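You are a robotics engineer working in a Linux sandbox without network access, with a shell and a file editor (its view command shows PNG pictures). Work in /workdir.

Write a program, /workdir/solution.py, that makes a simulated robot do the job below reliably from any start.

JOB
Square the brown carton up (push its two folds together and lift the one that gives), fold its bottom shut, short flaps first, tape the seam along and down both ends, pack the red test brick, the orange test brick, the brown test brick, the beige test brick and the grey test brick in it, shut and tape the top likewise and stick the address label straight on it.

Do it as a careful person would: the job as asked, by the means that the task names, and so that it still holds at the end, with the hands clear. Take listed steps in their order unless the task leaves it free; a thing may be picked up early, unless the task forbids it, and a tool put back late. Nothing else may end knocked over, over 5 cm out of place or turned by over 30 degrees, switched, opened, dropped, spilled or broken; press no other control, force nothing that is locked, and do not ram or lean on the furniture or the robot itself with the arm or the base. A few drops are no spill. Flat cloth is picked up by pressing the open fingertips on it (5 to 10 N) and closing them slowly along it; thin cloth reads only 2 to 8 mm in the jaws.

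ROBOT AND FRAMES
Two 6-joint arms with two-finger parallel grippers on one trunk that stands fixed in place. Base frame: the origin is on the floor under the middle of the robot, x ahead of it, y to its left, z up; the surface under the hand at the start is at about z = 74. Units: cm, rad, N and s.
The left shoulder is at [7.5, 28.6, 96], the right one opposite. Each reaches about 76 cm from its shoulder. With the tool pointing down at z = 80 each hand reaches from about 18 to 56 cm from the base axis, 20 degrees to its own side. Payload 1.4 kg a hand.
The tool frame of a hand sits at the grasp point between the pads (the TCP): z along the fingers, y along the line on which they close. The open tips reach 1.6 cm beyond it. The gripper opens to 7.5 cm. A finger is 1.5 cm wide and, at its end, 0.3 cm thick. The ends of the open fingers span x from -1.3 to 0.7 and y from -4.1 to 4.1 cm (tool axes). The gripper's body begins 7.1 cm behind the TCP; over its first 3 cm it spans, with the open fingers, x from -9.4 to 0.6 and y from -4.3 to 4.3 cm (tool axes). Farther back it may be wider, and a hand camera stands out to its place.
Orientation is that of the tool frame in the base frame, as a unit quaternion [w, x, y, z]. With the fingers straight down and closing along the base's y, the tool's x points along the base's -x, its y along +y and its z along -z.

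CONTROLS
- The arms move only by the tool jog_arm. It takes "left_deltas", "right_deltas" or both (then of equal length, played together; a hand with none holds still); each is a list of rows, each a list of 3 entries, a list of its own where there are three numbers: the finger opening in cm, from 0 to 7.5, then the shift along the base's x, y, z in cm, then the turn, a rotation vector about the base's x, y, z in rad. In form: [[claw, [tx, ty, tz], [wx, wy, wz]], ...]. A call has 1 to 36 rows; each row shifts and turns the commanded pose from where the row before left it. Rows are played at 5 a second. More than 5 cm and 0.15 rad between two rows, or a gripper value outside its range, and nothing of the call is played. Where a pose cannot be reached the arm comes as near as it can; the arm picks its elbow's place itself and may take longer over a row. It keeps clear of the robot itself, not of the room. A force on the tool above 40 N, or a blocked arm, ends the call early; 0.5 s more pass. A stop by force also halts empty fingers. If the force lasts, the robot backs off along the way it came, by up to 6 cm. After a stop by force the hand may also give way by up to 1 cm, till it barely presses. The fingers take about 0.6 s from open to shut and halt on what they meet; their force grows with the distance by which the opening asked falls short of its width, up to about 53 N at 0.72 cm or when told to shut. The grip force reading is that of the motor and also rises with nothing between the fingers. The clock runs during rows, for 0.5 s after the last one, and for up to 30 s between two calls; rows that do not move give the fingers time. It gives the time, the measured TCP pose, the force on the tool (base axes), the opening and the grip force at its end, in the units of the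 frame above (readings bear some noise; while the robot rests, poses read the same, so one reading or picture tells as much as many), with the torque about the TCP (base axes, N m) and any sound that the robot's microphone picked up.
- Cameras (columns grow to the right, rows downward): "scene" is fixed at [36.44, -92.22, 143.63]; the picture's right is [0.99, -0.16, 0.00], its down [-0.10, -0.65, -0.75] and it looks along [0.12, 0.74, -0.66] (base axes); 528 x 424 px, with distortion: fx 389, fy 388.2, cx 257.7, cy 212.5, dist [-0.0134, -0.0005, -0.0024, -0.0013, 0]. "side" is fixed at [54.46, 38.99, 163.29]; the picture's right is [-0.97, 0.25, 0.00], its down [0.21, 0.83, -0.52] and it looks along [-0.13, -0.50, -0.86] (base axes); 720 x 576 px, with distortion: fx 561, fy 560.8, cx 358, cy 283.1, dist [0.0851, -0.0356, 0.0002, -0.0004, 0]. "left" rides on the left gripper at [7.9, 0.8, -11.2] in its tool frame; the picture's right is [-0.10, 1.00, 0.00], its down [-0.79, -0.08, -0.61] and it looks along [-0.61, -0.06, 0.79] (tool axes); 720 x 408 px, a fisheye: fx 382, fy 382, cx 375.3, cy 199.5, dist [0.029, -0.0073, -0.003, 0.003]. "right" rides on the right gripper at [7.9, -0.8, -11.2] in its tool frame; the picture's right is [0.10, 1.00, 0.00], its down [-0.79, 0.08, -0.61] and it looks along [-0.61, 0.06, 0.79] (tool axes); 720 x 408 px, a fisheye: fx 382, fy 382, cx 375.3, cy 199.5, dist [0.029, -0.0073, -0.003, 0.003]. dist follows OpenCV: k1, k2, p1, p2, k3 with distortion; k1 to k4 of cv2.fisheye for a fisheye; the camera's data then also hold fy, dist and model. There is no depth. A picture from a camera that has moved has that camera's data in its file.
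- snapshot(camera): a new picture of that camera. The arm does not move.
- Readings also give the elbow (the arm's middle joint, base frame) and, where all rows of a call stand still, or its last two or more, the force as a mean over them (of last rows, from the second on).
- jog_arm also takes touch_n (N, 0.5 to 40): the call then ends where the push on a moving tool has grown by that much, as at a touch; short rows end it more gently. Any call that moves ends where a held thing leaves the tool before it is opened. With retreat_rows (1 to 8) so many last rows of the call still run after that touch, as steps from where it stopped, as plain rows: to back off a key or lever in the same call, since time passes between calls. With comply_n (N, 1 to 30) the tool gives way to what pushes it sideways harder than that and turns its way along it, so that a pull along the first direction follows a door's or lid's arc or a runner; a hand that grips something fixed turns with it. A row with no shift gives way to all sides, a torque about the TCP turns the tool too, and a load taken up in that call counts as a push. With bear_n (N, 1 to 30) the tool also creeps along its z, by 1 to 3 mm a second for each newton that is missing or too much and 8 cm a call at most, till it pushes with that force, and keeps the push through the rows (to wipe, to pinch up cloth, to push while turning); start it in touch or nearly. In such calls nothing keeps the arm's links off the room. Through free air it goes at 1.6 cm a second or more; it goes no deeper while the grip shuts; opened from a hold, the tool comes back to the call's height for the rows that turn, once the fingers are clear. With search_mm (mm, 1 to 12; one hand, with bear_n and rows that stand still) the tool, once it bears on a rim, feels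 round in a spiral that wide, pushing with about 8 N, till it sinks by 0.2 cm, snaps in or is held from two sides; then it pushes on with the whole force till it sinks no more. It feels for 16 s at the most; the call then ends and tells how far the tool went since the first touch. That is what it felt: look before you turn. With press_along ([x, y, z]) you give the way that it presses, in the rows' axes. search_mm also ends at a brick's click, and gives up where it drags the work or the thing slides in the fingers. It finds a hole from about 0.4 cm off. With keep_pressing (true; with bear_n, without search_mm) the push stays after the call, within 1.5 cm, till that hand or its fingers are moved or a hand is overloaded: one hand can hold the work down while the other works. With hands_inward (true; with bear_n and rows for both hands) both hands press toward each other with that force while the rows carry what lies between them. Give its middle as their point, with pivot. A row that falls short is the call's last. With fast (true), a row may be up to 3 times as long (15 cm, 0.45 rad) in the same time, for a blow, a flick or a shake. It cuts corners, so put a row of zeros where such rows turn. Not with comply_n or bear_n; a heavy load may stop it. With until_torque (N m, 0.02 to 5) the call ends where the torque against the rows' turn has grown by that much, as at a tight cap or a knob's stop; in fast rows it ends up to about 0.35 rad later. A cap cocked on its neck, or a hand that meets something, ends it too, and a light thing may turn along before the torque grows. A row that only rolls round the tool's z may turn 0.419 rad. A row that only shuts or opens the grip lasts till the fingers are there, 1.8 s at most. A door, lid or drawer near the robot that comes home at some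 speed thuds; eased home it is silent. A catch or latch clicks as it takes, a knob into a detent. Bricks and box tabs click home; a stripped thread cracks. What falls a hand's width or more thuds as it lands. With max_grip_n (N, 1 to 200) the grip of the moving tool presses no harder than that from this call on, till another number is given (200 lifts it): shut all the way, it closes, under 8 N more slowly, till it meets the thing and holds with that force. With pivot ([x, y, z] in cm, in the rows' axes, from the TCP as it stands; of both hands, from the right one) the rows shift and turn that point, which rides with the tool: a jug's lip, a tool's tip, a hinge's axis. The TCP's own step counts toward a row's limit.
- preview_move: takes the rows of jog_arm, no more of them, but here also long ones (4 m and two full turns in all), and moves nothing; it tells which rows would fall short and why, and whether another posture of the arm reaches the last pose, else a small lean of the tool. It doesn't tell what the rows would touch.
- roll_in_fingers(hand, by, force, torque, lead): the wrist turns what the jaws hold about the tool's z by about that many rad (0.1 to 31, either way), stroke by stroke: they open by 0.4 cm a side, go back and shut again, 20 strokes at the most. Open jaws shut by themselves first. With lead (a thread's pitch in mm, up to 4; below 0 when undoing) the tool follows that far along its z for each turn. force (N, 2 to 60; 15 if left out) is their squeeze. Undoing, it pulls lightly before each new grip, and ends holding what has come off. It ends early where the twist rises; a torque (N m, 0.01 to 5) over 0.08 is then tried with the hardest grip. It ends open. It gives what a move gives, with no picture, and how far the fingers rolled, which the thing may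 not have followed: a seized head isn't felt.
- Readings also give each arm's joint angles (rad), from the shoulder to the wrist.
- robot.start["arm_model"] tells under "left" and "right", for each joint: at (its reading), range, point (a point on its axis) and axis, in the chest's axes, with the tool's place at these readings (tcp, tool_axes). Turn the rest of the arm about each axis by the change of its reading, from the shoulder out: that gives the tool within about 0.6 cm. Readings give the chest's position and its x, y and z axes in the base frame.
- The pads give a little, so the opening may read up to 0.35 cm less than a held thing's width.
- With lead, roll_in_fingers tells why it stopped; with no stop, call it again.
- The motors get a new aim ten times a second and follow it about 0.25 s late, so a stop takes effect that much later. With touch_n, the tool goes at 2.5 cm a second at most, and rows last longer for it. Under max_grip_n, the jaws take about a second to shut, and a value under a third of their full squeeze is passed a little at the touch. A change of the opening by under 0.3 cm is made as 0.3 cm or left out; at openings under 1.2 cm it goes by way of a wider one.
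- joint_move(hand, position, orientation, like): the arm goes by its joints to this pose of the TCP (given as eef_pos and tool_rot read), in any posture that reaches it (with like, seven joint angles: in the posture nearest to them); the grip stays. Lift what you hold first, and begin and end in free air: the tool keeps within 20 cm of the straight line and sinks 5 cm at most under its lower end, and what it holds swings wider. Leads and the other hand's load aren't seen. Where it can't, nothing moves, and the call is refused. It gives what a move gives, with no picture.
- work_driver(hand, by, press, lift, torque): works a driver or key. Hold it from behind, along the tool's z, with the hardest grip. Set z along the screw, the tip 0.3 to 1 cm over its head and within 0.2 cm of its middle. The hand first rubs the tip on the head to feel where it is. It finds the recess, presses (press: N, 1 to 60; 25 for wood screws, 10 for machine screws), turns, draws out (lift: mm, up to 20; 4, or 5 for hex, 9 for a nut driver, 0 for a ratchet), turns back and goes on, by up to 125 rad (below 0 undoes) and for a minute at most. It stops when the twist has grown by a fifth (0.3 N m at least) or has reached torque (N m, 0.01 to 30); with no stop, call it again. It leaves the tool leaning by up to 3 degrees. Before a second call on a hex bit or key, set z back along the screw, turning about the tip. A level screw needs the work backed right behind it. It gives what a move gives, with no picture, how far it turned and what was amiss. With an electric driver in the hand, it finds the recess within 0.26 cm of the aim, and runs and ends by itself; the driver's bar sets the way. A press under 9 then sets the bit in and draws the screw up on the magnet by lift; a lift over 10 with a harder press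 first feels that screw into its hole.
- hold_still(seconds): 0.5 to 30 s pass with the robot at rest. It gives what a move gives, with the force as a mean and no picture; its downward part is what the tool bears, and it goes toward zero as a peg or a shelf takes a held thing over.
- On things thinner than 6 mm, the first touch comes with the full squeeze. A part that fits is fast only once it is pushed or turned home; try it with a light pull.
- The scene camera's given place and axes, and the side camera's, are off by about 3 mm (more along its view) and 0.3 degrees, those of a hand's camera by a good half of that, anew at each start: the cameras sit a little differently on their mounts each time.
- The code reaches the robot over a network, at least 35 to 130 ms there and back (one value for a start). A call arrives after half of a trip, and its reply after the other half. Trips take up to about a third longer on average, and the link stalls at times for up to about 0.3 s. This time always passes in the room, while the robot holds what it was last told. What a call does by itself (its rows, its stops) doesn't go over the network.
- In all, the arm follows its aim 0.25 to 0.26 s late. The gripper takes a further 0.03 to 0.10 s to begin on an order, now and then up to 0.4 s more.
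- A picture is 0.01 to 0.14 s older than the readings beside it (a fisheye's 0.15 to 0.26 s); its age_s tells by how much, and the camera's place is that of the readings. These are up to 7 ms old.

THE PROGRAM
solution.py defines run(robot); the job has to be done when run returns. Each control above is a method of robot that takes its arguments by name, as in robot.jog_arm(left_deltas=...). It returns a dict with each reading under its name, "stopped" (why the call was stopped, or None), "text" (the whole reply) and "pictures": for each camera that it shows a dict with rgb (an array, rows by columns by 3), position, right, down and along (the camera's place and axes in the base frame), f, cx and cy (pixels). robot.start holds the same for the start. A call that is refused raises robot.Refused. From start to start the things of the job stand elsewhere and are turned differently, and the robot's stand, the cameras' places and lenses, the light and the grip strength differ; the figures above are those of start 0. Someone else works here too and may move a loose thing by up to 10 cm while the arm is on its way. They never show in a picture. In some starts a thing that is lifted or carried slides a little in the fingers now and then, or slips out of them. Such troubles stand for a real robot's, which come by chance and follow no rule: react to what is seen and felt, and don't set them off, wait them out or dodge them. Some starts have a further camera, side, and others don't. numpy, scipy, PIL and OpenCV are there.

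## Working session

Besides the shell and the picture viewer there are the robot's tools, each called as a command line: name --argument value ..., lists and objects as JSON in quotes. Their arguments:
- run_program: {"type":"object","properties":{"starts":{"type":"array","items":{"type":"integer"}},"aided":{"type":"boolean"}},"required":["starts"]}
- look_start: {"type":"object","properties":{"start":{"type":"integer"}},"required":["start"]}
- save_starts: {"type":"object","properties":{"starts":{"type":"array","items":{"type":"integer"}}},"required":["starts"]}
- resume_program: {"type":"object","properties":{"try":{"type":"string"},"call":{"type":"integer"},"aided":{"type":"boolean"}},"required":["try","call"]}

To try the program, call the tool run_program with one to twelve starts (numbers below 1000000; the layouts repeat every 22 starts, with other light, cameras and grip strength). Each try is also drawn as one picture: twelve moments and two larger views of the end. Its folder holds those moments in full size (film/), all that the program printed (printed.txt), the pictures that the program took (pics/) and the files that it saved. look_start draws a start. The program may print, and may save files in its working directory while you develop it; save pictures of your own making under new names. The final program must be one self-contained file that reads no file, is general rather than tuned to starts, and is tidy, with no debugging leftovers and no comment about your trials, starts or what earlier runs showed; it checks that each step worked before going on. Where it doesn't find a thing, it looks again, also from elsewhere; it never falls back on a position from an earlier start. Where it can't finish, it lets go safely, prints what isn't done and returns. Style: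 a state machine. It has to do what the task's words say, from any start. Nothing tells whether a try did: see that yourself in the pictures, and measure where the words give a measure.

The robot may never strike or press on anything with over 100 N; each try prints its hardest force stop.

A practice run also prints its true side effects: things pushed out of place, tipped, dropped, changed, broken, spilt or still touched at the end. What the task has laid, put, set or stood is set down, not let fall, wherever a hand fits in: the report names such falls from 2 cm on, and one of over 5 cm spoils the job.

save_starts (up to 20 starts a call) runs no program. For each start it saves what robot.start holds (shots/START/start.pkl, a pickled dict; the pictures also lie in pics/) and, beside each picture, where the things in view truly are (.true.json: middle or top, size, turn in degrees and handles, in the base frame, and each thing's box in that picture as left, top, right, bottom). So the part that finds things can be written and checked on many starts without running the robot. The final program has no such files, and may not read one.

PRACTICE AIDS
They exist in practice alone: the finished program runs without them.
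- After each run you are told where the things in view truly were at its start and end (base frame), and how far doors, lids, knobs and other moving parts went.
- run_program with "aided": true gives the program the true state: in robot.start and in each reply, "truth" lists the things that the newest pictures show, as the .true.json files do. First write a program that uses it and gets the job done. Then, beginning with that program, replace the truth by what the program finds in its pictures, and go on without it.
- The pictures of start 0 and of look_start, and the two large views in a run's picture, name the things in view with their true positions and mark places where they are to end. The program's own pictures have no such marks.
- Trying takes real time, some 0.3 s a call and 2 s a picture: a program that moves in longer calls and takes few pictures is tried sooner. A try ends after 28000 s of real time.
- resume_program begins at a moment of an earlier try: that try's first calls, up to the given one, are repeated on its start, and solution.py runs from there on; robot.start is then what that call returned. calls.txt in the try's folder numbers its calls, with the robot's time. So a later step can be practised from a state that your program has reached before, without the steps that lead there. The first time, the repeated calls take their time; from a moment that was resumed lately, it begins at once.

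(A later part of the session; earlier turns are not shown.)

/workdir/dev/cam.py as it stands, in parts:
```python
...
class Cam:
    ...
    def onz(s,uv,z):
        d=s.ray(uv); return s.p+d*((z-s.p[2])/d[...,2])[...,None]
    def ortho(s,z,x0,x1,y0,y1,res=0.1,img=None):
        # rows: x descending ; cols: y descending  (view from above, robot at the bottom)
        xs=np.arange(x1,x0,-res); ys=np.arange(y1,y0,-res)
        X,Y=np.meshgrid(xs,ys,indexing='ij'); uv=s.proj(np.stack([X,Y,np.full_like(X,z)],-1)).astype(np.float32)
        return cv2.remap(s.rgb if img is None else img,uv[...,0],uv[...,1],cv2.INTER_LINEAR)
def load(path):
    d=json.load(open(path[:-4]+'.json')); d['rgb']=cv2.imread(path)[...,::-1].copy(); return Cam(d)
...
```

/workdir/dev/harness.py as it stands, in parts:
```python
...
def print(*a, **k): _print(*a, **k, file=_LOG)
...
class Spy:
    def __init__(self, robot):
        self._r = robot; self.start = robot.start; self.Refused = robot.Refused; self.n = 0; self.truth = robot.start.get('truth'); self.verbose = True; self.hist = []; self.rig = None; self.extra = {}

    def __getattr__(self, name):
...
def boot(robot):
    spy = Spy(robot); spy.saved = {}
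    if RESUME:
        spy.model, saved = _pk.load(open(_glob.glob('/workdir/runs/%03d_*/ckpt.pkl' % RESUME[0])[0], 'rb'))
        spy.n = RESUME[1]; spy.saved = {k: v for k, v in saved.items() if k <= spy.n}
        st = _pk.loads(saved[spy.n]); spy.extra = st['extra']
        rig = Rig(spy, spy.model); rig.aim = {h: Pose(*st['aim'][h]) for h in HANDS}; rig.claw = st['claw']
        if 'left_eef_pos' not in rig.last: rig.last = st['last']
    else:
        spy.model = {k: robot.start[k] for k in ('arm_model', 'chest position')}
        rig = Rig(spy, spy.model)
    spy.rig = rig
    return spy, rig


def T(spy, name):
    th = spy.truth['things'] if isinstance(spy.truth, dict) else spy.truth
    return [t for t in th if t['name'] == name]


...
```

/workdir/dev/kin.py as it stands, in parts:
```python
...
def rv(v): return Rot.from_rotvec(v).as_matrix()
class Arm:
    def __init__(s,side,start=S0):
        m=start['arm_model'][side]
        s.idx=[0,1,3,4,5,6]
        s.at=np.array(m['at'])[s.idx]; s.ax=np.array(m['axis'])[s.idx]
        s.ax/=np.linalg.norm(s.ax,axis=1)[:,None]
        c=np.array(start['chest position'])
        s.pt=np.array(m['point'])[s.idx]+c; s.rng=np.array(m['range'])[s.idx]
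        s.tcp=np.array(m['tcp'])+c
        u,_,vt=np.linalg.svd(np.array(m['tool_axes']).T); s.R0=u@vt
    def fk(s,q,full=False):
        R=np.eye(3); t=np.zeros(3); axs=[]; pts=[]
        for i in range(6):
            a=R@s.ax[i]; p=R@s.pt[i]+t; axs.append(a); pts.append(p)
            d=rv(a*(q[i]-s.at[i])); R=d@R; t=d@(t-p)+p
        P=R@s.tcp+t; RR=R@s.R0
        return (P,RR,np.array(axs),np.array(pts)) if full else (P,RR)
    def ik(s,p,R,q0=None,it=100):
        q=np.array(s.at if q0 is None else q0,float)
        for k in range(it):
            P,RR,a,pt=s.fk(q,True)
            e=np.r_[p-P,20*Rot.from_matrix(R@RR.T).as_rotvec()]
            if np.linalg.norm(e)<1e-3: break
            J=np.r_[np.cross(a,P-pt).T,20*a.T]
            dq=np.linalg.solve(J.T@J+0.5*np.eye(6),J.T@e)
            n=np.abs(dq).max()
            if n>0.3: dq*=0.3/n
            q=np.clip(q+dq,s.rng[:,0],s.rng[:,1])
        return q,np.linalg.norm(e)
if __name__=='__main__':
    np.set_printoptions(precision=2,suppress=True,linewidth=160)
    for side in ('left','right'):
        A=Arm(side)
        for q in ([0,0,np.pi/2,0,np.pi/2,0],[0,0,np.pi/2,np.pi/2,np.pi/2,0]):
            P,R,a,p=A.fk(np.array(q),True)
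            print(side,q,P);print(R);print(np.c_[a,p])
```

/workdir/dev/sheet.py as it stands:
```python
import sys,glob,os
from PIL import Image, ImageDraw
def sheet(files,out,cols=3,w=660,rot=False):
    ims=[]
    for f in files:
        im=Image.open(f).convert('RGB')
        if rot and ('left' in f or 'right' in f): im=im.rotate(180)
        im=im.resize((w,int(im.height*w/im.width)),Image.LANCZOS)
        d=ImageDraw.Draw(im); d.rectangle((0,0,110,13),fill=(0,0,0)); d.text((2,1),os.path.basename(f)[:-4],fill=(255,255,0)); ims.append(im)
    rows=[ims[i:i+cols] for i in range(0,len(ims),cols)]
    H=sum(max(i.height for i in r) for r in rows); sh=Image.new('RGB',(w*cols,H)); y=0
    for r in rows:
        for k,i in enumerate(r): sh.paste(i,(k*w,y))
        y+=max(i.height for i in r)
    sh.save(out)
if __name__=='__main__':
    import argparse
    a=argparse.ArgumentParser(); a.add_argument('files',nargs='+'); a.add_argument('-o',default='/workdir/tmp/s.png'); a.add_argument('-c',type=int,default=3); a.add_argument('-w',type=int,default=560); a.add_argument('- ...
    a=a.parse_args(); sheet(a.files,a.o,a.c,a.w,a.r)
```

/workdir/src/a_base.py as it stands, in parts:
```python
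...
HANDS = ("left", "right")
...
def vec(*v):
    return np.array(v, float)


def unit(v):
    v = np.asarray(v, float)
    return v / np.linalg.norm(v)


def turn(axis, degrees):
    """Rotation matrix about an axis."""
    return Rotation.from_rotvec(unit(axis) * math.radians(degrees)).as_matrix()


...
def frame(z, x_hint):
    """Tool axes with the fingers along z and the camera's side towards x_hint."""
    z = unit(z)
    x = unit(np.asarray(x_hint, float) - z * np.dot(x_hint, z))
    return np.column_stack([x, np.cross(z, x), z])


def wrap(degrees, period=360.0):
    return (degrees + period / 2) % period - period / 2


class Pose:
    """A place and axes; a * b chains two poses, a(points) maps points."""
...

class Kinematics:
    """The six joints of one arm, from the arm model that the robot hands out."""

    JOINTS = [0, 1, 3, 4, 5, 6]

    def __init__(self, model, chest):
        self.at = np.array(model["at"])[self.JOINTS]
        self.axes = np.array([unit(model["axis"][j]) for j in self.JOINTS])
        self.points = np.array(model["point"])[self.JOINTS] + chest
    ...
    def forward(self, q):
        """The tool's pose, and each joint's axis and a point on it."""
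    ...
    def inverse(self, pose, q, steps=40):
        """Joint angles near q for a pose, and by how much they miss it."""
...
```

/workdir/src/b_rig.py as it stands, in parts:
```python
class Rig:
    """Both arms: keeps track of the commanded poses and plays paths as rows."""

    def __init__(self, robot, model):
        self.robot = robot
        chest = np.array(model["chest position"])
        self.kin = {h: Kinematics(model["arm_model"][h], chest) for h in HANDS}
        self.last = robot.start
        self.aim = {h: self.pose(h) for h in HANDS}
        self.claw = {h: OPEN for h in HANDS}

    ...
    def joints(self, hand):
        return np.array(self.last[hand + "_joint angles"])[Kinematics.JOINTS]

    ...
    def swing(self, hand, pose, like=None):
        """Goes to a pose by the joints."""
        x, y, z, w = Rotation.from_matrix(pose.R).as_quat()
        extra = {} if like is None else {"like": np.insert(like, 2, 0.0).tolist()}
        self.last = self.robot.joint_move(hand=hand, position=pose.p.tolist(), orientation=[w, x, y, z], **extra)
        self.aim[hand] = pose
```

```bash
cd /workdir && for r in runs/00[3-9]* runs/01[01]*; do echo $r $(ls $r/pics | grep png); done; cat runs/003_start4/log.txt | cut -c1-200 | head -40; cat exps/e0.py
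```

```text
runs/003_start4 000_left.png 000_right.png 000_scene.png 000_side.png 002_right.png 005_right.png 007_right.png 009_right.png 012_right.png 014_right.png 016_right.png 019_right.png 021_right.png 024_right.png 025_scene.png 026_side.png 030_right.png 034_left.png 036_left.png
runs/004_start4 000_left.png 000_right.png 000_scene.png 000_side.png 005_left.png 006_right.png 007_side.png 013_left.png 014_right.png 015_side.png 025_left.png 026_right.png 027_side.png 028_scene.png
runs/005_start4 000_left.png 000_right.png 000_scene.png 000_side.png 018_left.png 019_right.png 029_left.png 030_right.png 037_left.png 038_right.png 040_side.png
runs/006_start4 041_side.png
runs/007_start4 000_left.png 000_right.png 000_scene.png 000_side.png 010_left.png 011_right.png 024_left.png 025_right.png 026_side.png
runs/008_start4 000_left.png 000_right.png 000_scene.png 000_side.png 002_right.png 005_right.png 007_right.png 009_right.png 013_left.png 016_left.png 018_left.png
runs/009_start4 000_left.png 000_right.png 000_scene.png 000_side.png 010_left.png 011_right.png 024_left.png 025_right.png 026_side.png
runs/010_start4 025_left.png 026_right.png 027_side.png 033_left.png 034_right.png 035_side.png
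runs/011_start4 042_left.png 043_right.png 044_side.png 051_side.png

def experiment(spy, rig):
    # square up on layout 4
    xc,yA,yB=47,0.5,-40.5
    RL=frame([0.25,-0.35,-1],[0,1,0]); RR=frame([0.25,0.35,-1],[0,-1,0])
    tip=lambda R,p: Pose(np.array(p)-1.6*R[:,2],R)
    rig.move(left=tip(RL,[xc,yA+2,90]),right=tip(RR,[xc,yB-2,90]),claws={'left':5,'right':5})
    gl,gr=tip(RL,[xc,yA+1.5,77]),tip(RR,[xc,yB-1.5,77])
    rig.move(left=gl,right=gr); rig.settle(left=gl,right=gr)
    report(spy,'above',['left','right','side'])
    rig.move(left=rig.aim['left'].shifted([0,0,-4]),speed=.3,options=dict(touch_n=6))
    rig.move(right=rig.aim['right'].shifted([0,0,-4]),speed=.3,options=dict(touch_n=6))
    rig.move(left=rig.aim['left'].shifted([0,0,.2]),right=rig.aim['right'].shifted([0,0,.3]),rest=3)
    rig.move(left=rig.aim['left'].shifted([0,-1.5,0]),right=rig.aim['right'].shifted([0,1.5,0]),speed=.4,rest=3)
    report(spy,'touch',['left','right','side'])
    for i in range(3):
        rig.move(left=rig.aim['left'].shifted([0,-.3,0]),right=rig.aim['right'].shifted([0,.3,0]),speed=.4,rest=3)
        report(spy,'push')
    for i in range(4):
        rig.move(right=rig.aim['right'].shifted([0,.15,.7]),speed=.4,rest=3)
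        report(spy,'lift')
    report(spy,'end',['left','right','side','scene'])cat: runs/003_start4/log.txt: No such file or directory
```

```bash
cd /workdir && python3 dev/sheet.py -r -c 2 -w 720 runs/003_start4/pics/0{09,12,14,16,19,21}_right.png
```

```text
(no output)
```

View /workdir/tmp/s.png

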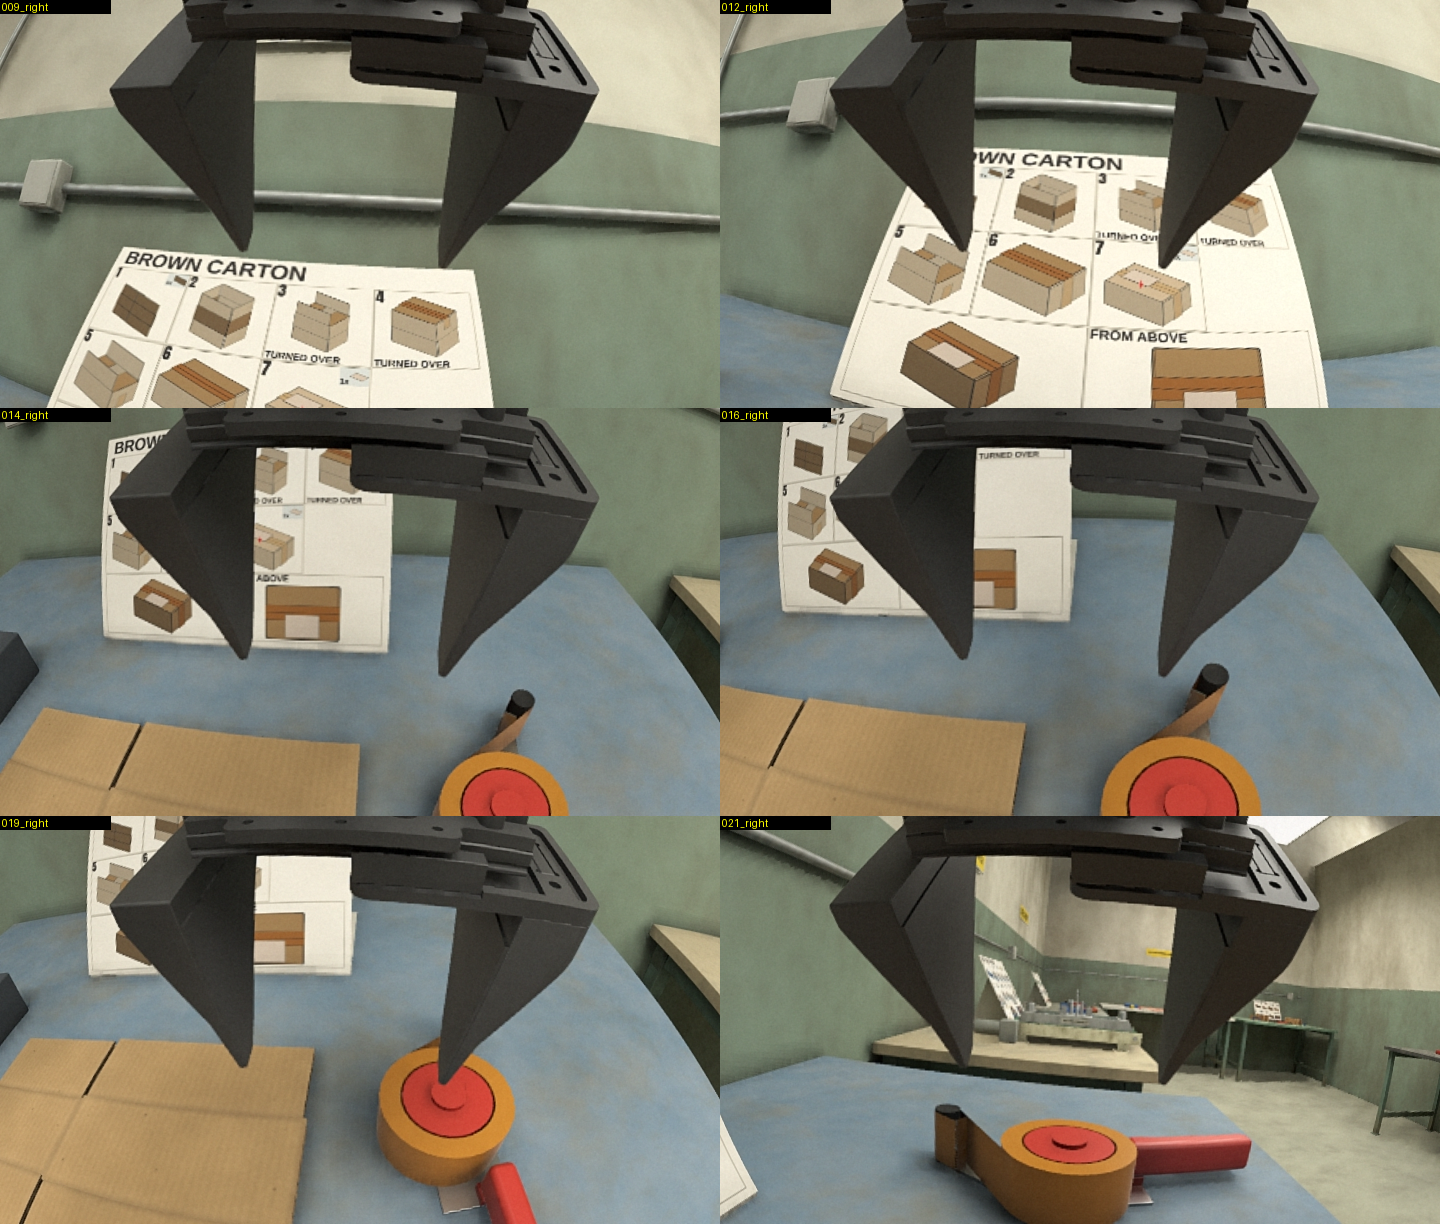

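```bash
cd /workdir && python3 - <<'E'
import cv2, numpy as np, glob
def crop(f,x0,y0,x1,y1,s,rot=True):
    im=cv2.imread(f)
    if rot: im=im[::-1,::-1]
    return cv2.resize(im[y0:y1,x0:x1],None,fx=s,fy=s,interpolation=cv2.INTER_CUBIC)
a=crop('runs/003_start4/pics/021_right.png',195,270,445,408,3)
b=crop('runs/003_start4/pics/014_right.png',130,150,400,250,2.7)
c=crop('runs/003_start4/pics/016_right.png',420,235,560,375,3)
d=crop('start0/pics/000_side.png',165,35,305,135,4,False)
W=1400;H=820;S=np.zeros((H,W,3),np.uint8)
S[:a.shape[0],:a.shape[1]]=a;S[420:420+b.shape[0],:b.shape[1]]=b;S[:c.shape[0],760:760+c.shape[1]]=c;S[420:420+d.shape[0],760:760+d.shape[1]]=d
cv2.imwrite('tmp/s.png',S)
E
```

```text
(no output)
```

View /workdir/tmp/s.png

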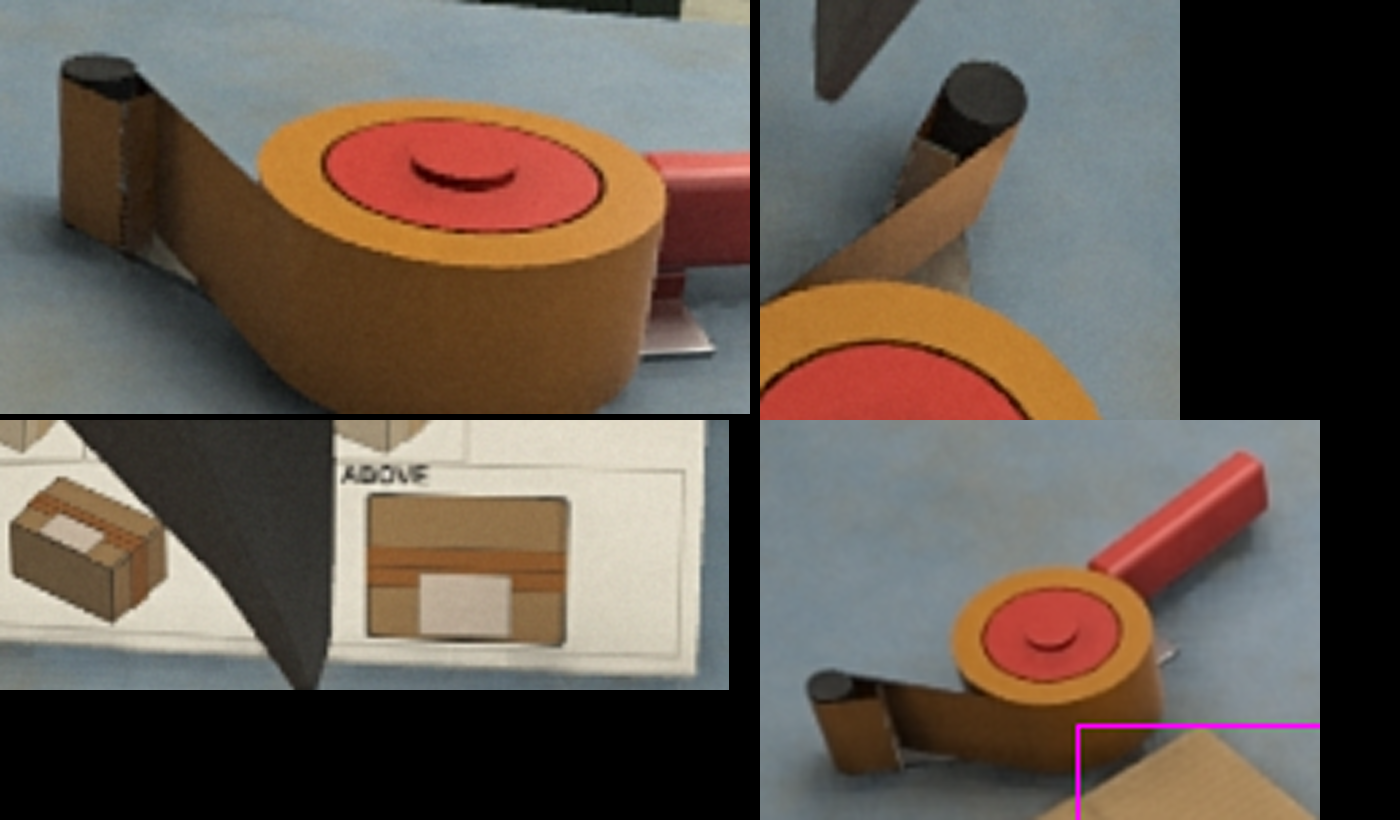

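```bash
cd /workdir && python3 - <<'E'
import sys; sys.path.insert(0,'dev')
from cam import *
# find starts where the gun is near the side camera
import json,glob
for s in range(26):
    for c in ('side','scene'):
        cam=load(f'shots/{s}/pics/000_{c}.png')
        hsv=cv2.cvtColor(cam.rgb,cv2.COLOR_RGB2HSV)
        m=((hsv[...,0]<6)|(hsv[...,0]>174))&(hsv[...,1]>140)&(hsv[...,2]>110)
        n,l,st,ce=cv2.connectedComponentsWithStats(m.astype(np.uint8))
        o=[]
        for i in range(1,n):
            P=cam.onz(ce[i],79.3)
            if st[i,4]>60 and P[1]<-35: o.append((int(st[i,4]),np.round(P[:2],1).tolist()))
        print(s,c,np.round(cam.p).tolist(),o,end=' | ')
    print()
E
```

```text
0 side [54.0, 39.0, 163.0] [(493, [46.4, -71.5]), (550, [55.3, -64.3])] | 0 scene [36.0, -92.0, 144.0] [(1342, [54.9, -64.2]), (119, [50.8, -70.5])] | 
1 side [-21.0, -82.0, 219.0] [(790, [57.7, -46.9]), (672, [45.0, -52.1])] | 1 scene [32.0, -55.0, 162.0] [(1201, [56.9, -46.4]), (119, [50.1, -49.9])] | 
2 side [83.0, 26.0, 166.0] [(193, [45.5, -56.8]), (576, [57.7, -54.9])] | 2 scene [4.0, -75.0, 140.0] [(1094, [56.7, -54.3]), (1133, [43.1, -59.0])] | 
3 side [72.0, 89.0, 163.0] [(415, [44.8, -62.3]), (363, [57.0, -60.8])] | 3 scene [33.0, -87.0, 144.0] [(1580, [56.7, -59.4])] | 
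4 side [15.0, -77.0, 139.0] [(3189, [51.6, -52.0]), (998, [43.4, -56.3])] | 4 scene [71.0, -64.0, 157.0] [(188, [41.3, -58.2])] | 
5 side [-3.0, -117.0, 218.0] [(911, [56.5, -66.8]), (839, [44.0, -72.2])] | 5 scene [14.0, -83.0, 146.0] [(1202, [57.2, -66.7]), (1119, [44.6, -71.7])] | 
6 side [30.0, -66.0, 167.0] [(1668, [63.5, -58.6]), (1344, [51.3, -64.0])] | 6 scene [25.0, 58.0, 167.0] [(286, [63.1, -59.3])] | 
7 side [82.0, 44.0, 159.0] [(327, [44.9, -47.9]), (589, [56.8, -45.7])] | 7 scene [-8.0, -94.0, 152.0] [(773, [56.2, -46.0]), (982, [42.7, -52.5])] | 
8 side [87.0, 44.0, 159.0] [] | 8 scene [27.0, -61.0, 159.0] [(1131, [51.7, -51.9])] | 
9 side [37.0, 73.0, 139.0] [(299, [51.7, -52.0]), (289, [40.5, -53.3])] | 9 scene [29.0, -78.0, 139.0] [(1693, [51.6, -51.8])] | 
10 side [63.0, -65.0, 161.0] [(265, [57.4, -49.6])] | 10 scene [6.0, -73.0, 139.0] [(934, [56.4, -51.8]), (1010, [43.0, -57.1])] | 
11 side [44.0, 74.0, 136.0] [(251, [61.5, -61.8])] | 11 scene [38.0, -66.0, 162.0] [(1038, [61.1, -61.8])] | 
12 side [-5.0, -157.0, 178.0] [(708, [47.6, -58.2]), (653, [36.5, -67.6])] | 12 scene [13.0, -93.0, 143.0] [(1318, [47.1, -57.8]), (949, [37.9, -65.7])] | 
13 side [27.0, 52.0, 173.0] [(531, [66.9, -59.4]), (522, [54.4, -63.3])] | 13 scene [37.0, -53.0, 173.0] [(857, [67.0, -59.3]), (180, [59.7, -63.5])] | 
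14 side [31.0, -57.0, 166.0] [(1522, [56.9, -48.7]), (1041, [48.0, -56.5])] | 14 scene [46.0, 78.0, 146.0] [(97, [47.9, -52.5]), (160, [57.0, -49.0])] | 
15 side [83.0, -48.0, 158.0] [(250, [37.8, -61.0])] | 15 scene [17.0, -65.0, 158.0] [(1108, [48.4, -62.5]), (652, [36.4, -61.9])] | 
16 side [8.0, -68.0, 157.0] [(2441, [53.8, -59.7]), (2042, [40.4, -61.3])] | 16 scene [79.0, -61.0, 157.0] [(83, [44.5, -60.5])] | 
17 side [11.0, 52.0, 170.0] [(278, [65.2, -49.8]), (69, [57.0, -52.6])] | 17 scene [40.0, -81.0, 146.0] [(1293, [64.5, -50.3]), (1120, [53.6, -55.7])] | 
18 side [72.0, 51.0, 160.0] [(269, [52.5, -52.1]), (509, [64.0, -49.6])] | 18 scene [42.0, -82.0, 136.0] [(1618, [63.6, -49.0]), (721, [53.6, -53.0])] | 
19 side [89.0, 68.0, 153.0] [(519, [48.2, -67.2]), (454, [59.0, -66.1])] | 19 scene [46.0, -84.0, 153.0] [(286, [59.1, -63.1])] | 
20 side [28.0, -110.0, 218.0] [(906, [56.7, -44.2]), (965, [44.7, -49.7])] | 20 scene [36.0, -61.0, 163.0] [(867, [56.5, -44.7]), (694, [44.3, -49.5])] | 
21 side [82.0, 65.0, 153.0] [(90, [43.8, -51.2]), (402, [56.0, -53.9])] | 21 scene [37.0, -69.0, 153.0] [(881, [56.1, -51.9])] | 
22 side [9.0, -143.0, 195.0] [(892, [55.1, -64.3]), (811, [46.0, -74.9])] | 22 scene [-1.0, -77.0, 143.0] [(1175, [55.0, -65.0]), (1115, [46.6, -73.4])] | 
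23 side [79.0, 68.0, 153.0] [(347, [56.7, -46.7])] | 23 scene [21.0, -61.0, 153.0] [(1099, [57.1, -46.4]), (798, [45.7, -51.1])] | 
24 side [76.0, -78.0, 190.0] [(1191, [45.6, -59.3]), (1363, [56.7, -53.9])] | 24 scene [23.0, -61.0, 163.0] [(899, [56.2, -54.2]), (730, [43.7, -58.5])] | 
25 side [86.0, 35.0, 161.0] [(363, [44.8, -61.5])] | 25 scene [13.0, -62.0, 161.0] [(1078, [57.1, -60.2]), (641, [46.6, -64.7])] | 
```

```bash
cd /workdir && python3 - <<'E'
import sys; sys.path.insert(0,'dev')
from cam import *
def view(f,cx,cy,z,res=0.05):
    cam=load(f); x0,x1,y0,y1=cx-21,cx+17,cy-14,cy+9
    im=cam.ortho(z,x0,x1,y0,y1,res,img=cv2.resize(cam.rgb,None,fx=1,fy=1))[...,::-1].copy()
    for x in range(int(np.ceil(x0)),int(x1)+1):
        for y in range(int(np.ceil(y0)),int(y1)+1):
            if x%2==0 and y%2==0:
                c=(int((y1-y)/res),int((x1-x)/res)); cv2.circle(im,c,1,(255,255,0),-1)
                if x%4==0 and y%4==0: cv2.putText(im,f'{x},{y}',c,0,.3,(255,255,255))
    return im[:760,:460]
ims=[view('shots/4/pics/000_side.png',51.6,-52,79.4),view('shots/6/pics/000_side.png',63.5,-58.6,79.4),view('shots/24/pics/000_side.png',56.7,-53.9,79.4)]
cv2.imwrite('tmp/s.png',np.hstack(ims))
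E
```

```text
(no output)
```

View /workdir/tmp/s.png

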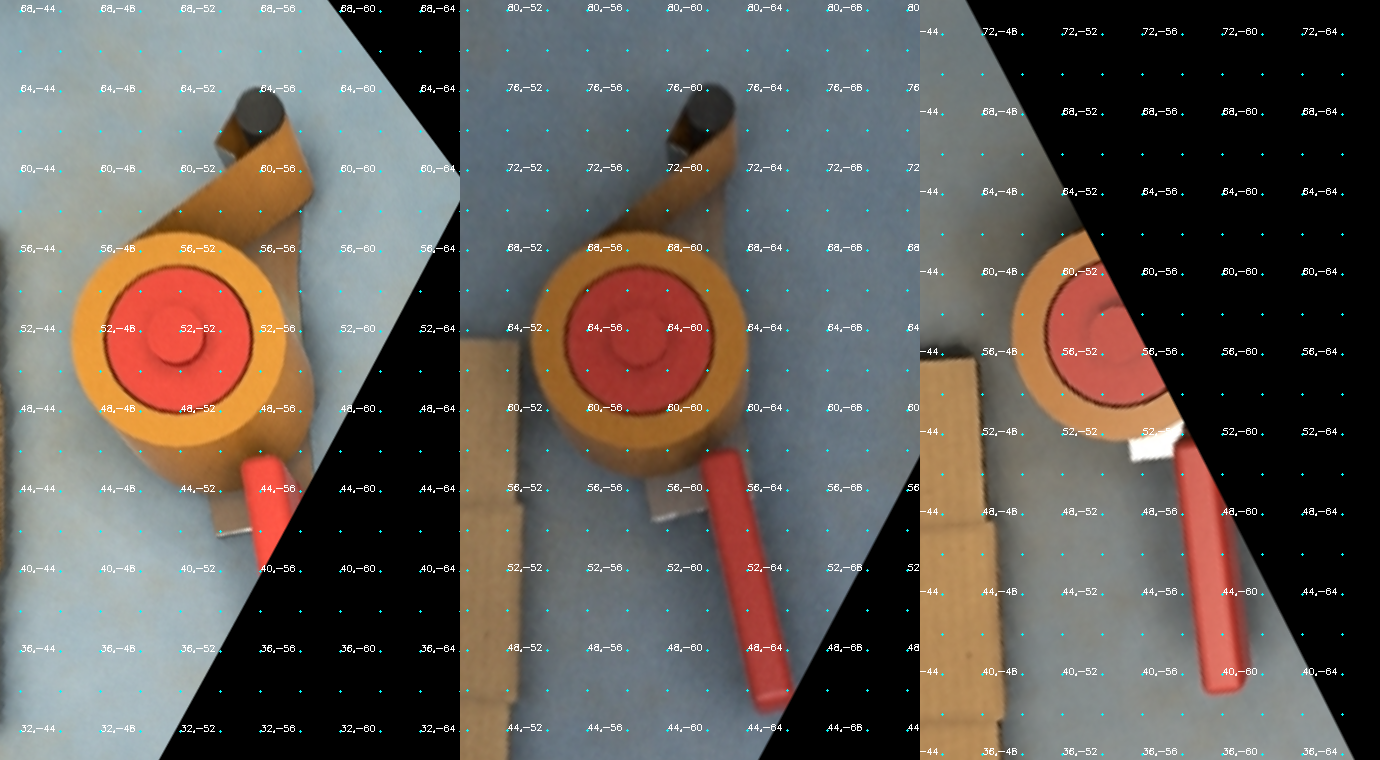

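```bash
cd /workdir && cat > dev/lib.py <<'E'
import sys,pickle,glob,json
sys.path.insert(0,'/workdir/dev')
exec(open('/workdir/src/a_base.py').read())
np.set_printoptions(precision=2, suppress=True, linewidth=200)
_st=pickle.load(open('/workdir/shots/4/start.pkl','rb'))
KIN={h:Kinematics(_st['arm_model'][h],np.array(_st['chest position'])) for h in HANDS}
Q0={h:np.array(_st[h+'_joint angles'])[Kinematics.JOINTS] for h in HANDS}
def ik(hand,pose,q=None):
    k=KIN[hand]; best=None
    seeds=[q] if q is not None else []
    seeds+=[Q0[hand]+np.array([0,0,0,a,b,c]) for a,b,c in ((0,0,0),(-1.2,0,0),(0,.8,1),(0,-.8,-1),(0,.8,-1),(0,-.8,1))]
    for s in seeds:
        r,m=k.inverse(pose,np.clip(s,*k.limits.T),25)
        if best is None or m<best[1]: best=(r,m)
        if m<0.05: break
    return best
def margin(hand,poses,q=None):
    out=[]
    for p in poses:
        q,m=ik(hand,p,q)
        out.append(KIN[hand].margin(q) if m<0.05 else -m)
    return out,q
E
python3 - <<'E'
exec(open('dev/lib.py').read())
print(np.degrees(KIN['right'].limits).T, np.degrees(Q0['right']))
def grip(g):
    g=math.radians(g); return Pose((-20.3,3.2,0),frame((math.sin(g),0,-math.cos(g)),(-1,0,0)))
def gun(p,u,h):
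    h=math.radians(h); x=-(math.cos(h)*u+math.sin(h)*Z); s=np.cross(Z,u)
    return Pose(p,np.column_stack([x,np.cross(s,x),s]))
def path(c,psi,top):
    u=turn(Z,psi)@X; c=vec(*c,top)
    return [gun(c-13.2*u-5*Z,u,112),gun(c-13.2*u+Z,u,105),gun(c-4*u+1.2*Z,u,80),gun(c+12*u+1.2*Z,u,40),gun(c+13.2*u-7*Z,u,35),gun(c+13.2*u-7*Z,u,65)]
for g in (0,20,35,50):
  for psi in (135,160,180,200,225):
    res=[]
    for c in ((42,-25),(42,-15),(42,-5),(50,-25),(50,-15),(50,-5)):
        m=[]
        for top in (92.7,84.5):
            m.append(min(margin('right',[p*grip(g) for p in path(c,psi,top)])[0]))
        res.append('%s:%4.0f%4.0f'%(c,*m))
    print(g,psi,' '.join(res),flush=True)
E
```

```text
[[-148.  -88.    2.  -88.    2. -118.]
 [ 173.  118.  175.   88.  178.  118.]] [43.6  15.58 86.4  77.18 90.18 43.32]
0 135 (42, -25): -18 -52 (42, -15): -19 -26 (42, -5): -19 -19 (50, -25): -19 -24 (50, -15): -19 -19 (50, -5): -19 -19
0 160 (42, -25):  -7  -8 (42, -15): -18 -26 (42, -5): -19 -29 (50, -25): -14 -20 (50, -15): -18 -26 (50, -5): -18 -18
0 180 (42, -25): -27 -25 (42, -15): -17 -11 (42, -5): -18 -30 (50, -25): -32 -15 (50, -15): -17 -12 (50, -5): -18 -18
0 200 (42, -25): -51 -31 (42, -15): -35 -25 (42, -5): -22 -17 (50, -25): -48 -49 (50, -15): -47 -25 (50, -5): -32 -17
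0 225 (42, -25): -51 -47 (42, -15): -53 -49 (42, -5): -51 -46 (50, -25): -48 -44 (50, -15): -46 -40 (50, -5): -45 -40
20 135 (42, -25): -12 -13 (42, -15): -15 -15 (42, -5): -20 -20 (50, -25): -11 -11 (50, -15): -16 -16 (50, -5): -20 -20
20 160 (42, -25):  -8  -7 (42, -15):  -8  -9 (42, -5): -12 -12 (50, -25): -11  -9 (50, -15): -10 -11 (50, -5): -14 -13
20 180 (42, -25): -22 -10 (42, -15): -10  -6 (42, -5):  -8 -12 (50, -25): -14 -12 (50, -15): -13 -15 (50, -5): -15 -13
20 200 (42, -25): -49 -20 (42, -15): -23 -15 (42, -5): -15 -11 (50, -25): -44 -22 (50, -15): -23 -16 (50, -5): -23 -20
20 225 (42, -25): -47 -43 (42, -15): -48 -41 (42, -5): -44 -20 (50, -25): -41 -38 (50, -15): -41 -40 (50, -5): -39 -33
35 135 (42, -25): -15 -15 (42, -15): -18 -18 (42, -5): -20 -20 (50, -25): -11 -11 (50, -15): -15 -15 (50, -5): -17 -17
35 160 (42, -25): -13 -21 (42, -15):  -8  -9 (42, -5): -12 -12 (50, -25): -12 -12 (50, -15): -12  -9 (50, -5): -12 -11
35 180 (42, -25): -21 -13 (42, -15): -11 -10 (42, -5): -10 -14 (50, -25): -19 -19 (50, -15): -15 -14 (50, -5): -18 -14
35 200 (42, -25): -38 -17 (42, -15): -17 -14 (42, -5): -18 -15 (50, -25): -33 -19 (50, -15): -24 -21 (50, -5): -24 -22
35 225 (42, -25): -44 -40 (42, -15): -41 -20 (42, -5): -24 -20 (50, -25): -38 -35 (50, -15): -38 -34 (50, -5): -31 -25
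50 135 (42, -25): -18 -18 (42, -15): -21 -21 (42, -5): -19 -19 (50, -25): -14 -14 (50, -15): -18 -18 (50, -5): -20 -20
50 160 (42, -25): -23 -23 (42, -15): -18 -18 (42, -5): -16 -16 (50, -25): -17 -12 (50, -15): -14 -12 (50, -5): -14 -12
50 180 (42, -25): -21 -14 (42, -15): -12 -17 (42, -5): -11 -11 (50, -25): -21 -19 (50, -15): -16 -16 (50, -5): -21 -19
50 200 (42, -25): -26 -15 (42, -15): -18 -16 (42, -5): -19 -17 (50, -25): -23 -20 (50, -15): -24 -21 (50, -5): -25 -23
50 225 (42, -25): -39 -36 (42, -15): -38 -17 (42, -5): -22 -20 (50, -25): -32 -30 (50, -15): -31 -23 (50, -5): -27 -25
```

```bash
cd /workdir && python3 - <<'E'
exec(open('dev/lib.py').read())
for h in HANDS:
    k=KIN[h]
    P,ax,pt=k.forward(np.array([0,0,np.pi/2,0,np.pi/2,0]))
    print(h,P.p,P.R.T.tolist()); print(np.c_[ax,pt]); print(np.degrees(k.limits.T))
for s in (0,1,2,3,7,12):
    st=pickle.load(open(f'shots/{s}/start.pkl','rb')); print(s,st['chest position'],st['chest axes'])
    k=Kinematics(st['arm_model']['right'],np.array(st['chest position'])); P,ax,pt=k.forward(np.array([0,0,np.pi/2,0,np.pi/2,0])); print(P.p,pt[0],pt[1])
E
```

```text
left [ 56.54  30.01 124.01] [[3.230418269006107e-05, 1.4695320794012997e-05, -0.9999999993702434], [-7.257973730477535e-05, 0.9999999972581493, 1.4692976133644874e-05], [0.9999999968443108, 7.257926261460129e-05, 3.230524918403915e-05]]
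[[  0.     0.    -1.     6.01  30.01  91.91]
 [ -0.     1.     0.     8.01  30.01  96.  ]
 [ -0.     1.    -0.     8.01  30.   122.4 ]
 [ -0.     1.     0.    32.51  30.01 128.4 ]
 [  0.     0.     1.    39.91  30.01 132.35]
 [ -1.    -0.    -0.    43.44  30.01 128.4 ]]
[[-148.  -88.    2.  -88.    2. -118.]
 [ 173.  118.  175.   88.  178.  118.]]
right [ 56.55 -29.99 124.  ] [[6.526344618879984e-05, -5.838602715824726e-06, -0.9999999978532963], [-6.495473294622336e-05, 0.9999999978733713, -5.842841885525921e-06], [0.9999999957607824, 6.495511413090524e-05, 6.52630668051562e-05]]
[[  0.     0.     1.     6.01 -29.99  91.91]
 [ -0.     1.     0.     8.01 -29.99  96.  ]
 [ -0.     1.     0.     8.01 -29.98 122.4 ]
 [ -0.     1.     0.    32.51 -29.99 128.4 ]
 [  0.     0.    -1.    39.92 -29.99 132.35]
 [  1.     0.     0.    43.44 -29.99 128.4 ]]
[[-148.  -88.    2.  -88.    2. -118.]
 [ 173.  118.  175.   88.  178.  118.]]
0 [-0.01, 0.0, 95.99] [[1.0, 0.0, 0.0], [0.0, 1.0, 0.0], [0.0, 0.0, 1.0]]
[ 56.52 -29.99 124.  ] [  5.99 -30.    91.9 ] [  7.99 -29.99  95.99]
1 [0.01, -0.0, 96.0] [[1.0, 0.0, 0.0], [0.0, 1.0, 0.0], [0.0, 0.0, 1.0]]
[ 56.54 -30.   124.  ] [  6.01 -30.    91.91] [  8. -30.  96.]
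2 [0.0, -0.0, 96.0] [[1.0, 0.0, 0.0], [0.0, 1.0, 0.0], [0.0, 0.0, 1.0]]
[ 56.53 -30.01 124.01] [  6.   -30.    91.91] [  8. -30.  96.]
3 [-0.02, 0.01, 96.0] [[1.0, 0.0, 0.0], [0.0, 1.0, 0.0], [0.0, 0.0, 1.0]]
[ 56.5  -29.99 124.  ] [  5.98 -29.99  91.91] [  7.98 -29.99  96.  ]
7 [-0.01, -0.01, 95.98] [[1.0, 0.0, 0.0], [0.0, 1.0, 0.0], [0.0, 0.0, 1.0]]
[ 56.52 -30.01 123.97] [  5.99 -30.01  91.89] [  7.99 -30.01  95.98]
12 [0.0, 0.01, 96.02] [[1.0, 0.0, 0.0], [0.0, 1.0, 0.0], [0.0, 0.0, 1.0]]
[ 56.53 -29.99 124.03] [  6.   -29.99  91.93] [  8.   -29.99  96.02]
```

```bash
cd /workdir && python3 - <<'E'
s=open('src/a_base.py').read()
i=s.index('class Kinematics')
s=s[:i]+'''class Arm:
    """The six joints of one arm in closed form; the left arm mirrors the right."""

    LIMITS = np.array([[-148, 173], [-88, 118], [14, 175], [-88, 88], [2, 178], [-118, 118]], float)
    UPPER, FORE, FORE_TILT, WRIST, HAND, OFFSET = 26.4, 25.22, 13.76, 7.4, 16.63, 4.4

    def __init__(self, hand):
        self.sign = 1 if hand == "right" else -1
        self.base = vec(6, -30 * self.sign, 96)

    def solve(self, pose):
        """Joint angles in degrees for a pose, and the reach left over in cm."""
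        x, _, z = pose.R.T
        wrist = pose.p - self.OFFSET * x - self.HAND * z - self.base
        out = unit(vec(wrist[0], wrist[1], 0))
        pitch = math.atan2(-z[2], z @ out)
        yaw = math.asin(np.clip(z @ np.cross(Z, out), -1, 1))
        under = -math.sin(pitch) * out - math.cos(pitch) * Z
        roll = math.atan2(np.cross(under, x) @ z, under @ x)
        r, h = wrist @ out - 2 - self.WRIST * math.cos(pitch), wrist[2] + self.WRIST * math.sin(pitch)
        span = math.hypot(r, h)
        bend = math.acos(np.clip((span ** 2 - self.UPPER ** 2 - self.FORE ** 2) / (2 * self.UPPER * self.FORE), -1, 1))
        lean = math.atan2(r, h) - math.atan2(self.FORE * math.sin(bend), self.UPPER + self.FORE * math.cos(bend))
        swing, lean, bend, pitch, yaw, roll = np.degrees([math.atan2(out[1], out[0]), lean, bend, pitch, yaw, roll])
        elbow = bend + self.FORE_TILT
        q = vec(self.sign * swing, lean, elbow, wrap(pitch - lean - elbow + 90), 90 - self.sign * yaw, self.sign * roll)
        return q, self.UPPER + self.FORE - span

    def margin(self, *poses):
        """Degrees to the nearest joint limit over these poses; a cm of spare reach counts as ten."""
        worst = np.inf
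        for pose in poses:
            q, spare = self.solve(pose)
            worst = min(worst, (q - self.LIMITS[:, 0]).min(), (self.LIMITS[:, 1] - q).min(), 10 * spare)
        return worst


ARMS = {hand: Arm(hand) for hand in HANDS}
'''
open('src/a_base.py','w').write(s)
s=open('src/b_rig.py').read()
s=s.replace('''    def __init__(self, robot, model):
        self.robot = robot
        chest = np.array(model["chest position"])
        self.kin = {h: Kinematics(model["arm_model"][h], chest) for h in HANDS}
''','''    def __init__(self, robot):
        self.robot = robot
''').replace('''        return np.array(self.last[hand + "_joint angles"])[Kinematics.JOINTS]''','''        return np.degrees(np.delete(self.last[hand + "_joint angles"], 2))''').replace('np.insert(like, 2, 0.0)','np.insert(np.radians(like), 2, 0.0)')
open('src/b_rig.py','w').write(s)
s=open('dev/harness.py').read().replace('Rig(spy, spy.model)','Rig(spy)')
open('dev/harness.py','w').write(s)
E
cat > dev/lib.py <<'E'
import sys,pickle,glob,json
sys.path.insert(0,'/workdir/dev')
for _f in sorted(glob.glob('/workdir/src/*.py')): exec(open(_f).read())
np.set_printoptions(precision=2, suppress=True, linewidth=200)
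E
python3 - <<'E'
exec(open('dev/lib.py').read())
_,saved=pickle.load(open('runs/012_start4/ckpt.pkl','rb'))
for n in (5,20,39,45):
    l=pickle.loads(saved[n])['last']
    for h in HANDS:
        w,x,y,z=l[h+'_tool_rot']; P=Pose(l[h+'_eef_pos'],Rotation.from_quat([x,y,z,w]).as_matrix())
        print(h,ARMS[h].solve(P),np.degrees(np.delete(l[h+'_joint angles'],2)))
def grip(g):
    g=math.radians(g); return Pose((-20.3,3.2,0),frame((math.sin(g),0,-math.cos(g)),(-1,0,0)))
def gun(p,u,h):
    h=math.radians(h); x=-(math.cos(h)*u+math.sin(h)*Z); s=np.cross(Z,u)
    return Pose(p,np.column_stack([x,np.cross(s,x),s]))
def path(c,psi,top):
    u=turn(Z,psi)@X; c=vec(*c,top)
    return [gun(c-13.2*u-5*Z,u,112),gun(c-13.2*u+Z,u,105),gun(c-4*u+1.2*Z,u,80),gun(c+12*u+1.2*Z,u,40),gun(c+13.2*u-7*Z,u,35),gun(c+13.2*u-7*Z,u,65)]
for g,psi,c in ((20,180,(42,-15)),(35,180,(42,-15)),(20,160,(42,-20))):
    print(g,psi,c)
    for p in path(c,psi,84.5): print((p*grip(g)).p,*ARMS['right'].solve(p*grip(g)))
E
```

```text
left (array([26.1 , 52.22, 83.88, 22.98, 73.56, 31.86]), 9.360824060250955) [26.13 52.2  83.88 22.98 73.63 31.91]
right (array([-24.28,  56.52,  75.81,  46.97,  65.09, -21.89]), 7.380922591556974) [-24.29  56.49  75.8   46.93  64.97 -21.89]
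left (array([32.16, 66.42, 52.9 , 50.41, 87.52, 37.79]), 2.9807901433192114) [32.2  66.41 52.88 50.42 87.49 37.82]
right (array([-13.18,  44.14,  92.  ,  26.7 ,  86.  ,  -8.41]), 11.563995611353043) [-13.18  44.12  92.07  26.59  86.    -8.42]
left (array([28.39, 70.89, 67.28,  0.18, 48.57, 49.69]), 5.524769863530466) [28.42 70.87 67.21  0.17 48.41 49.62]
right (array([-2.53, 40.31, 74.95, 53.92, 71.43,  1.81]), 7.181059490364433) [-2.52 40.28 74.89 53.97 71.51  1.78]
left (array([29.29, 71.02, 67.24, -0.58, 48.61, 49.7 ]), 5.516975955890167) [29.28 70.99 67.21 -0.52 48.59 49.68]
right (array([-26.01,  61.11,  34.89,  82.88,  65.54, -23.89]), 0.8742215667228166) [-26.01  61.31  34.38  83.19  65.49 -23.89]
20 180 (42, -15)
[ 65.77 -15.    97.12] [ -2.02  81.56  13.76 111.63  20.84  84.72] -10.800231159270886
[ 63.54 -15.   104.28] [ -2.11  74.07  13.76 112.59  20.64  84.22] -9.286893649293624
[ 45.63 -15.   106.25] [-3.1  27.9  85.35 65.31 19.69 80.9 ] 9.744002097674318
[ 16.51 -15.   101.2 ] [-12.89 -44.83 160.68  52.39  12.98  50.32] 36.87898723935899
[ 14.01 -15.    91.76] [-17.57 -18.02 178.47  24.37  11.35  28.44] 44.65206164583667
[ 23.12 -15.    97.25] [ -7.38 -12.32 154.74  33.4   18.11  68.01] 34.34243869126394
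35 180 (42, -15)
[ 65.77 -15.    97.12] [ -1.06  77.97  13.76 111.66  35.41  88.3 ] -12.73647757752466
[ 63.54 -15.   104.28] [ -1.11  70.38  13.76 112.38  35.3   88.14] -11.226431958544268
[ 45.63 -15.   106.25] [-1.7  23.27 82.37 66.78 34.74 87.06] 8.973566572261177
[ 16.51 -15.   101.2 ] [-10.89 -70.32 160.22  53.21  27.45  74.73] 36.68294383480845
[ 14.01 -15.    91.76] [-20.02 -90.41 180.4   63.94  21.49  57.58] 45.50052220841233
[ 23.12 -15.    97.25] [ -4.49 -30.01 155.24  35.91  33.32  82.59] 34.55561242071508
20 160 (42, -20)
[ 64.34 -28.13  97.12] [-15.22  79.65  13.76  95.44  18.72 103.93] -3.3660649540389826
[ 62.25 -27.37 104.28] [-15.    71.28  13.76  96.06  19.29 104.75] -1.9088384888805336
[ 45.41 -21.24 106.25] [-12.28   9.84 111.82  29.55  22.6  110.14] 17.762252978959495
[ 18.04 -11.28 101.2 ] [ 30.86 -95.13 174.72  24.22  67.05 122.78] 43.00453512281028
[ 15.69 -10.43  91.76] [  55.98 -183.49  183.15  101.67   92.53  123.85] 46.70400482565365
[ 24.26 -13.54  97.25] [  2.83 -44.63 177.37 -10.83  35.91 126.84] 44.16891638298073
```

```bash
cd /workdir && cat > tmp/srch.py <<'E'
exec(open('dev/lib.py').read())
def grip(g,B=False,at=-20.3):
    g=math.radians(g); return Pose((at,3.2,0),frame((math.sin(g),0,-math.cos(g)),(1 if B else -1,0,0)))
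def gun(p,u,h):
    h=math.radians(h); x=-(math.cos(h)*u+math.sin(h)*Z); s=np.cross(Z,u)
    return Pose(p,np.column_stack([x,np.cross(s,x),s]))
def path(c,psi,top):
    u=turn(Z,psi)@X; c=vec(*c,top)
    return [gun(c-13.2*u-5*Z,u,100),gun(c-13.2*u+Z,u,95),gun(c-4*u+1.2*Z,u,80),gun(c+12*u+1.2*Z,u,55),gun(c+13.2*u-7*Z,u,40),gun(c+13.2*u-7*Z,u,65)]
A=ARMS['right']
for B in (False,True):
 for g in (0,15,30,45):
  G=grip(g,B); row=[]
  for psi in range(60,211,15):
    best=(-999,)
    for x in range(38,62,4):
      for y in range(-45,15,5):
        m=99
        for top in (92.7,84.5):
            m=min(m,A.margin(*[p*G for p in path((x,y),psi,top)]))
            if m<best[0]: break
        if m>best[0]: best=(m,x,y)
    row.append('%d:%.0f@%d,%d'%(psi,*best))
  print('B' if B else 'A',g,' '.join(row),flush=True)
E
time python3 tmp/srch.py
```

```text
A 0 60:-57@38,-45 75:-57@38,-45 90:-57@38,-45 105:-57@38,-30 120:-57@38,-25 135:-57@38,-15 150:-57@38,-10 165:-57@38,-5 180:-57@38,0 195:-57@38,0 210:-62@38,10
A 15 60:-41@38,-20 75:-45@42,-10 90:-41@38,-45 105:-33@42,-45 120:-24@50,-45 135:-28@54,-30 150:-28@38,-30 165:-30@50,-5 180:-28@42,0 195:-74@38,5 210:-129@38,-25
A 30 60:-52@38,-35 75:-51@38,-40 90:-45@58,-45 105:-34@54,-45 120:-25@42,-40 135:-25@46,-30 150:-23@46,-20 165:-23@42,-10 180:-43@38,0 195:-105@38,-10 210:-139@38,-20
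A 45 60:-47@38,-35 75:-45@38,-45 90:-39@38,-35 105:-42@46,-45 120:-43@38,-40 135:-34@38,-35 150:-40@46,-10 165:-43@38,0 180:-79@38,-10 195:-120@38,-15 210:-145@38,-25
B 0 60:30@58,-45 75:33@58,-40 90:32@58,-25 105:35@58,-10 120:40@58,0 135:38@54,10 150:20@46,10 165:7@42,10 180:-5@38,10 195:-27@38,0 210:-94@38,10
B 15 60:26@54,-45 75:38@58,-45 90:42@54,-40 105:43@58,-25 120:42@54,-15 135:40@46,0 150:42@38,10 165:17@38,0 180:-40@38,0 195:-115@38,5 210:-156@38,-25
B 30 60:19@42,-45 75:27@50,-45 90:27@46,-40 105:28@54,-20 120:28@46,-20 135:28@42,-10 150:16@38,-5 165:-37@38,-5 180:-92@38,-5 195:-140@38,-15 210:-160@38,-25
B 45 60:-22@38,-45 75:11@38,-45 90:11@42,-35 105:10@42,-25 120:11@42,-15 135:6@38,-5 150:-38@38,-5 165:-81@38,-10 180:-120@38,-15 195:-146@38,-20 210:-156@38,-30
real	0m5.637s
user	0m5.663s
sys	0m0.080s
```

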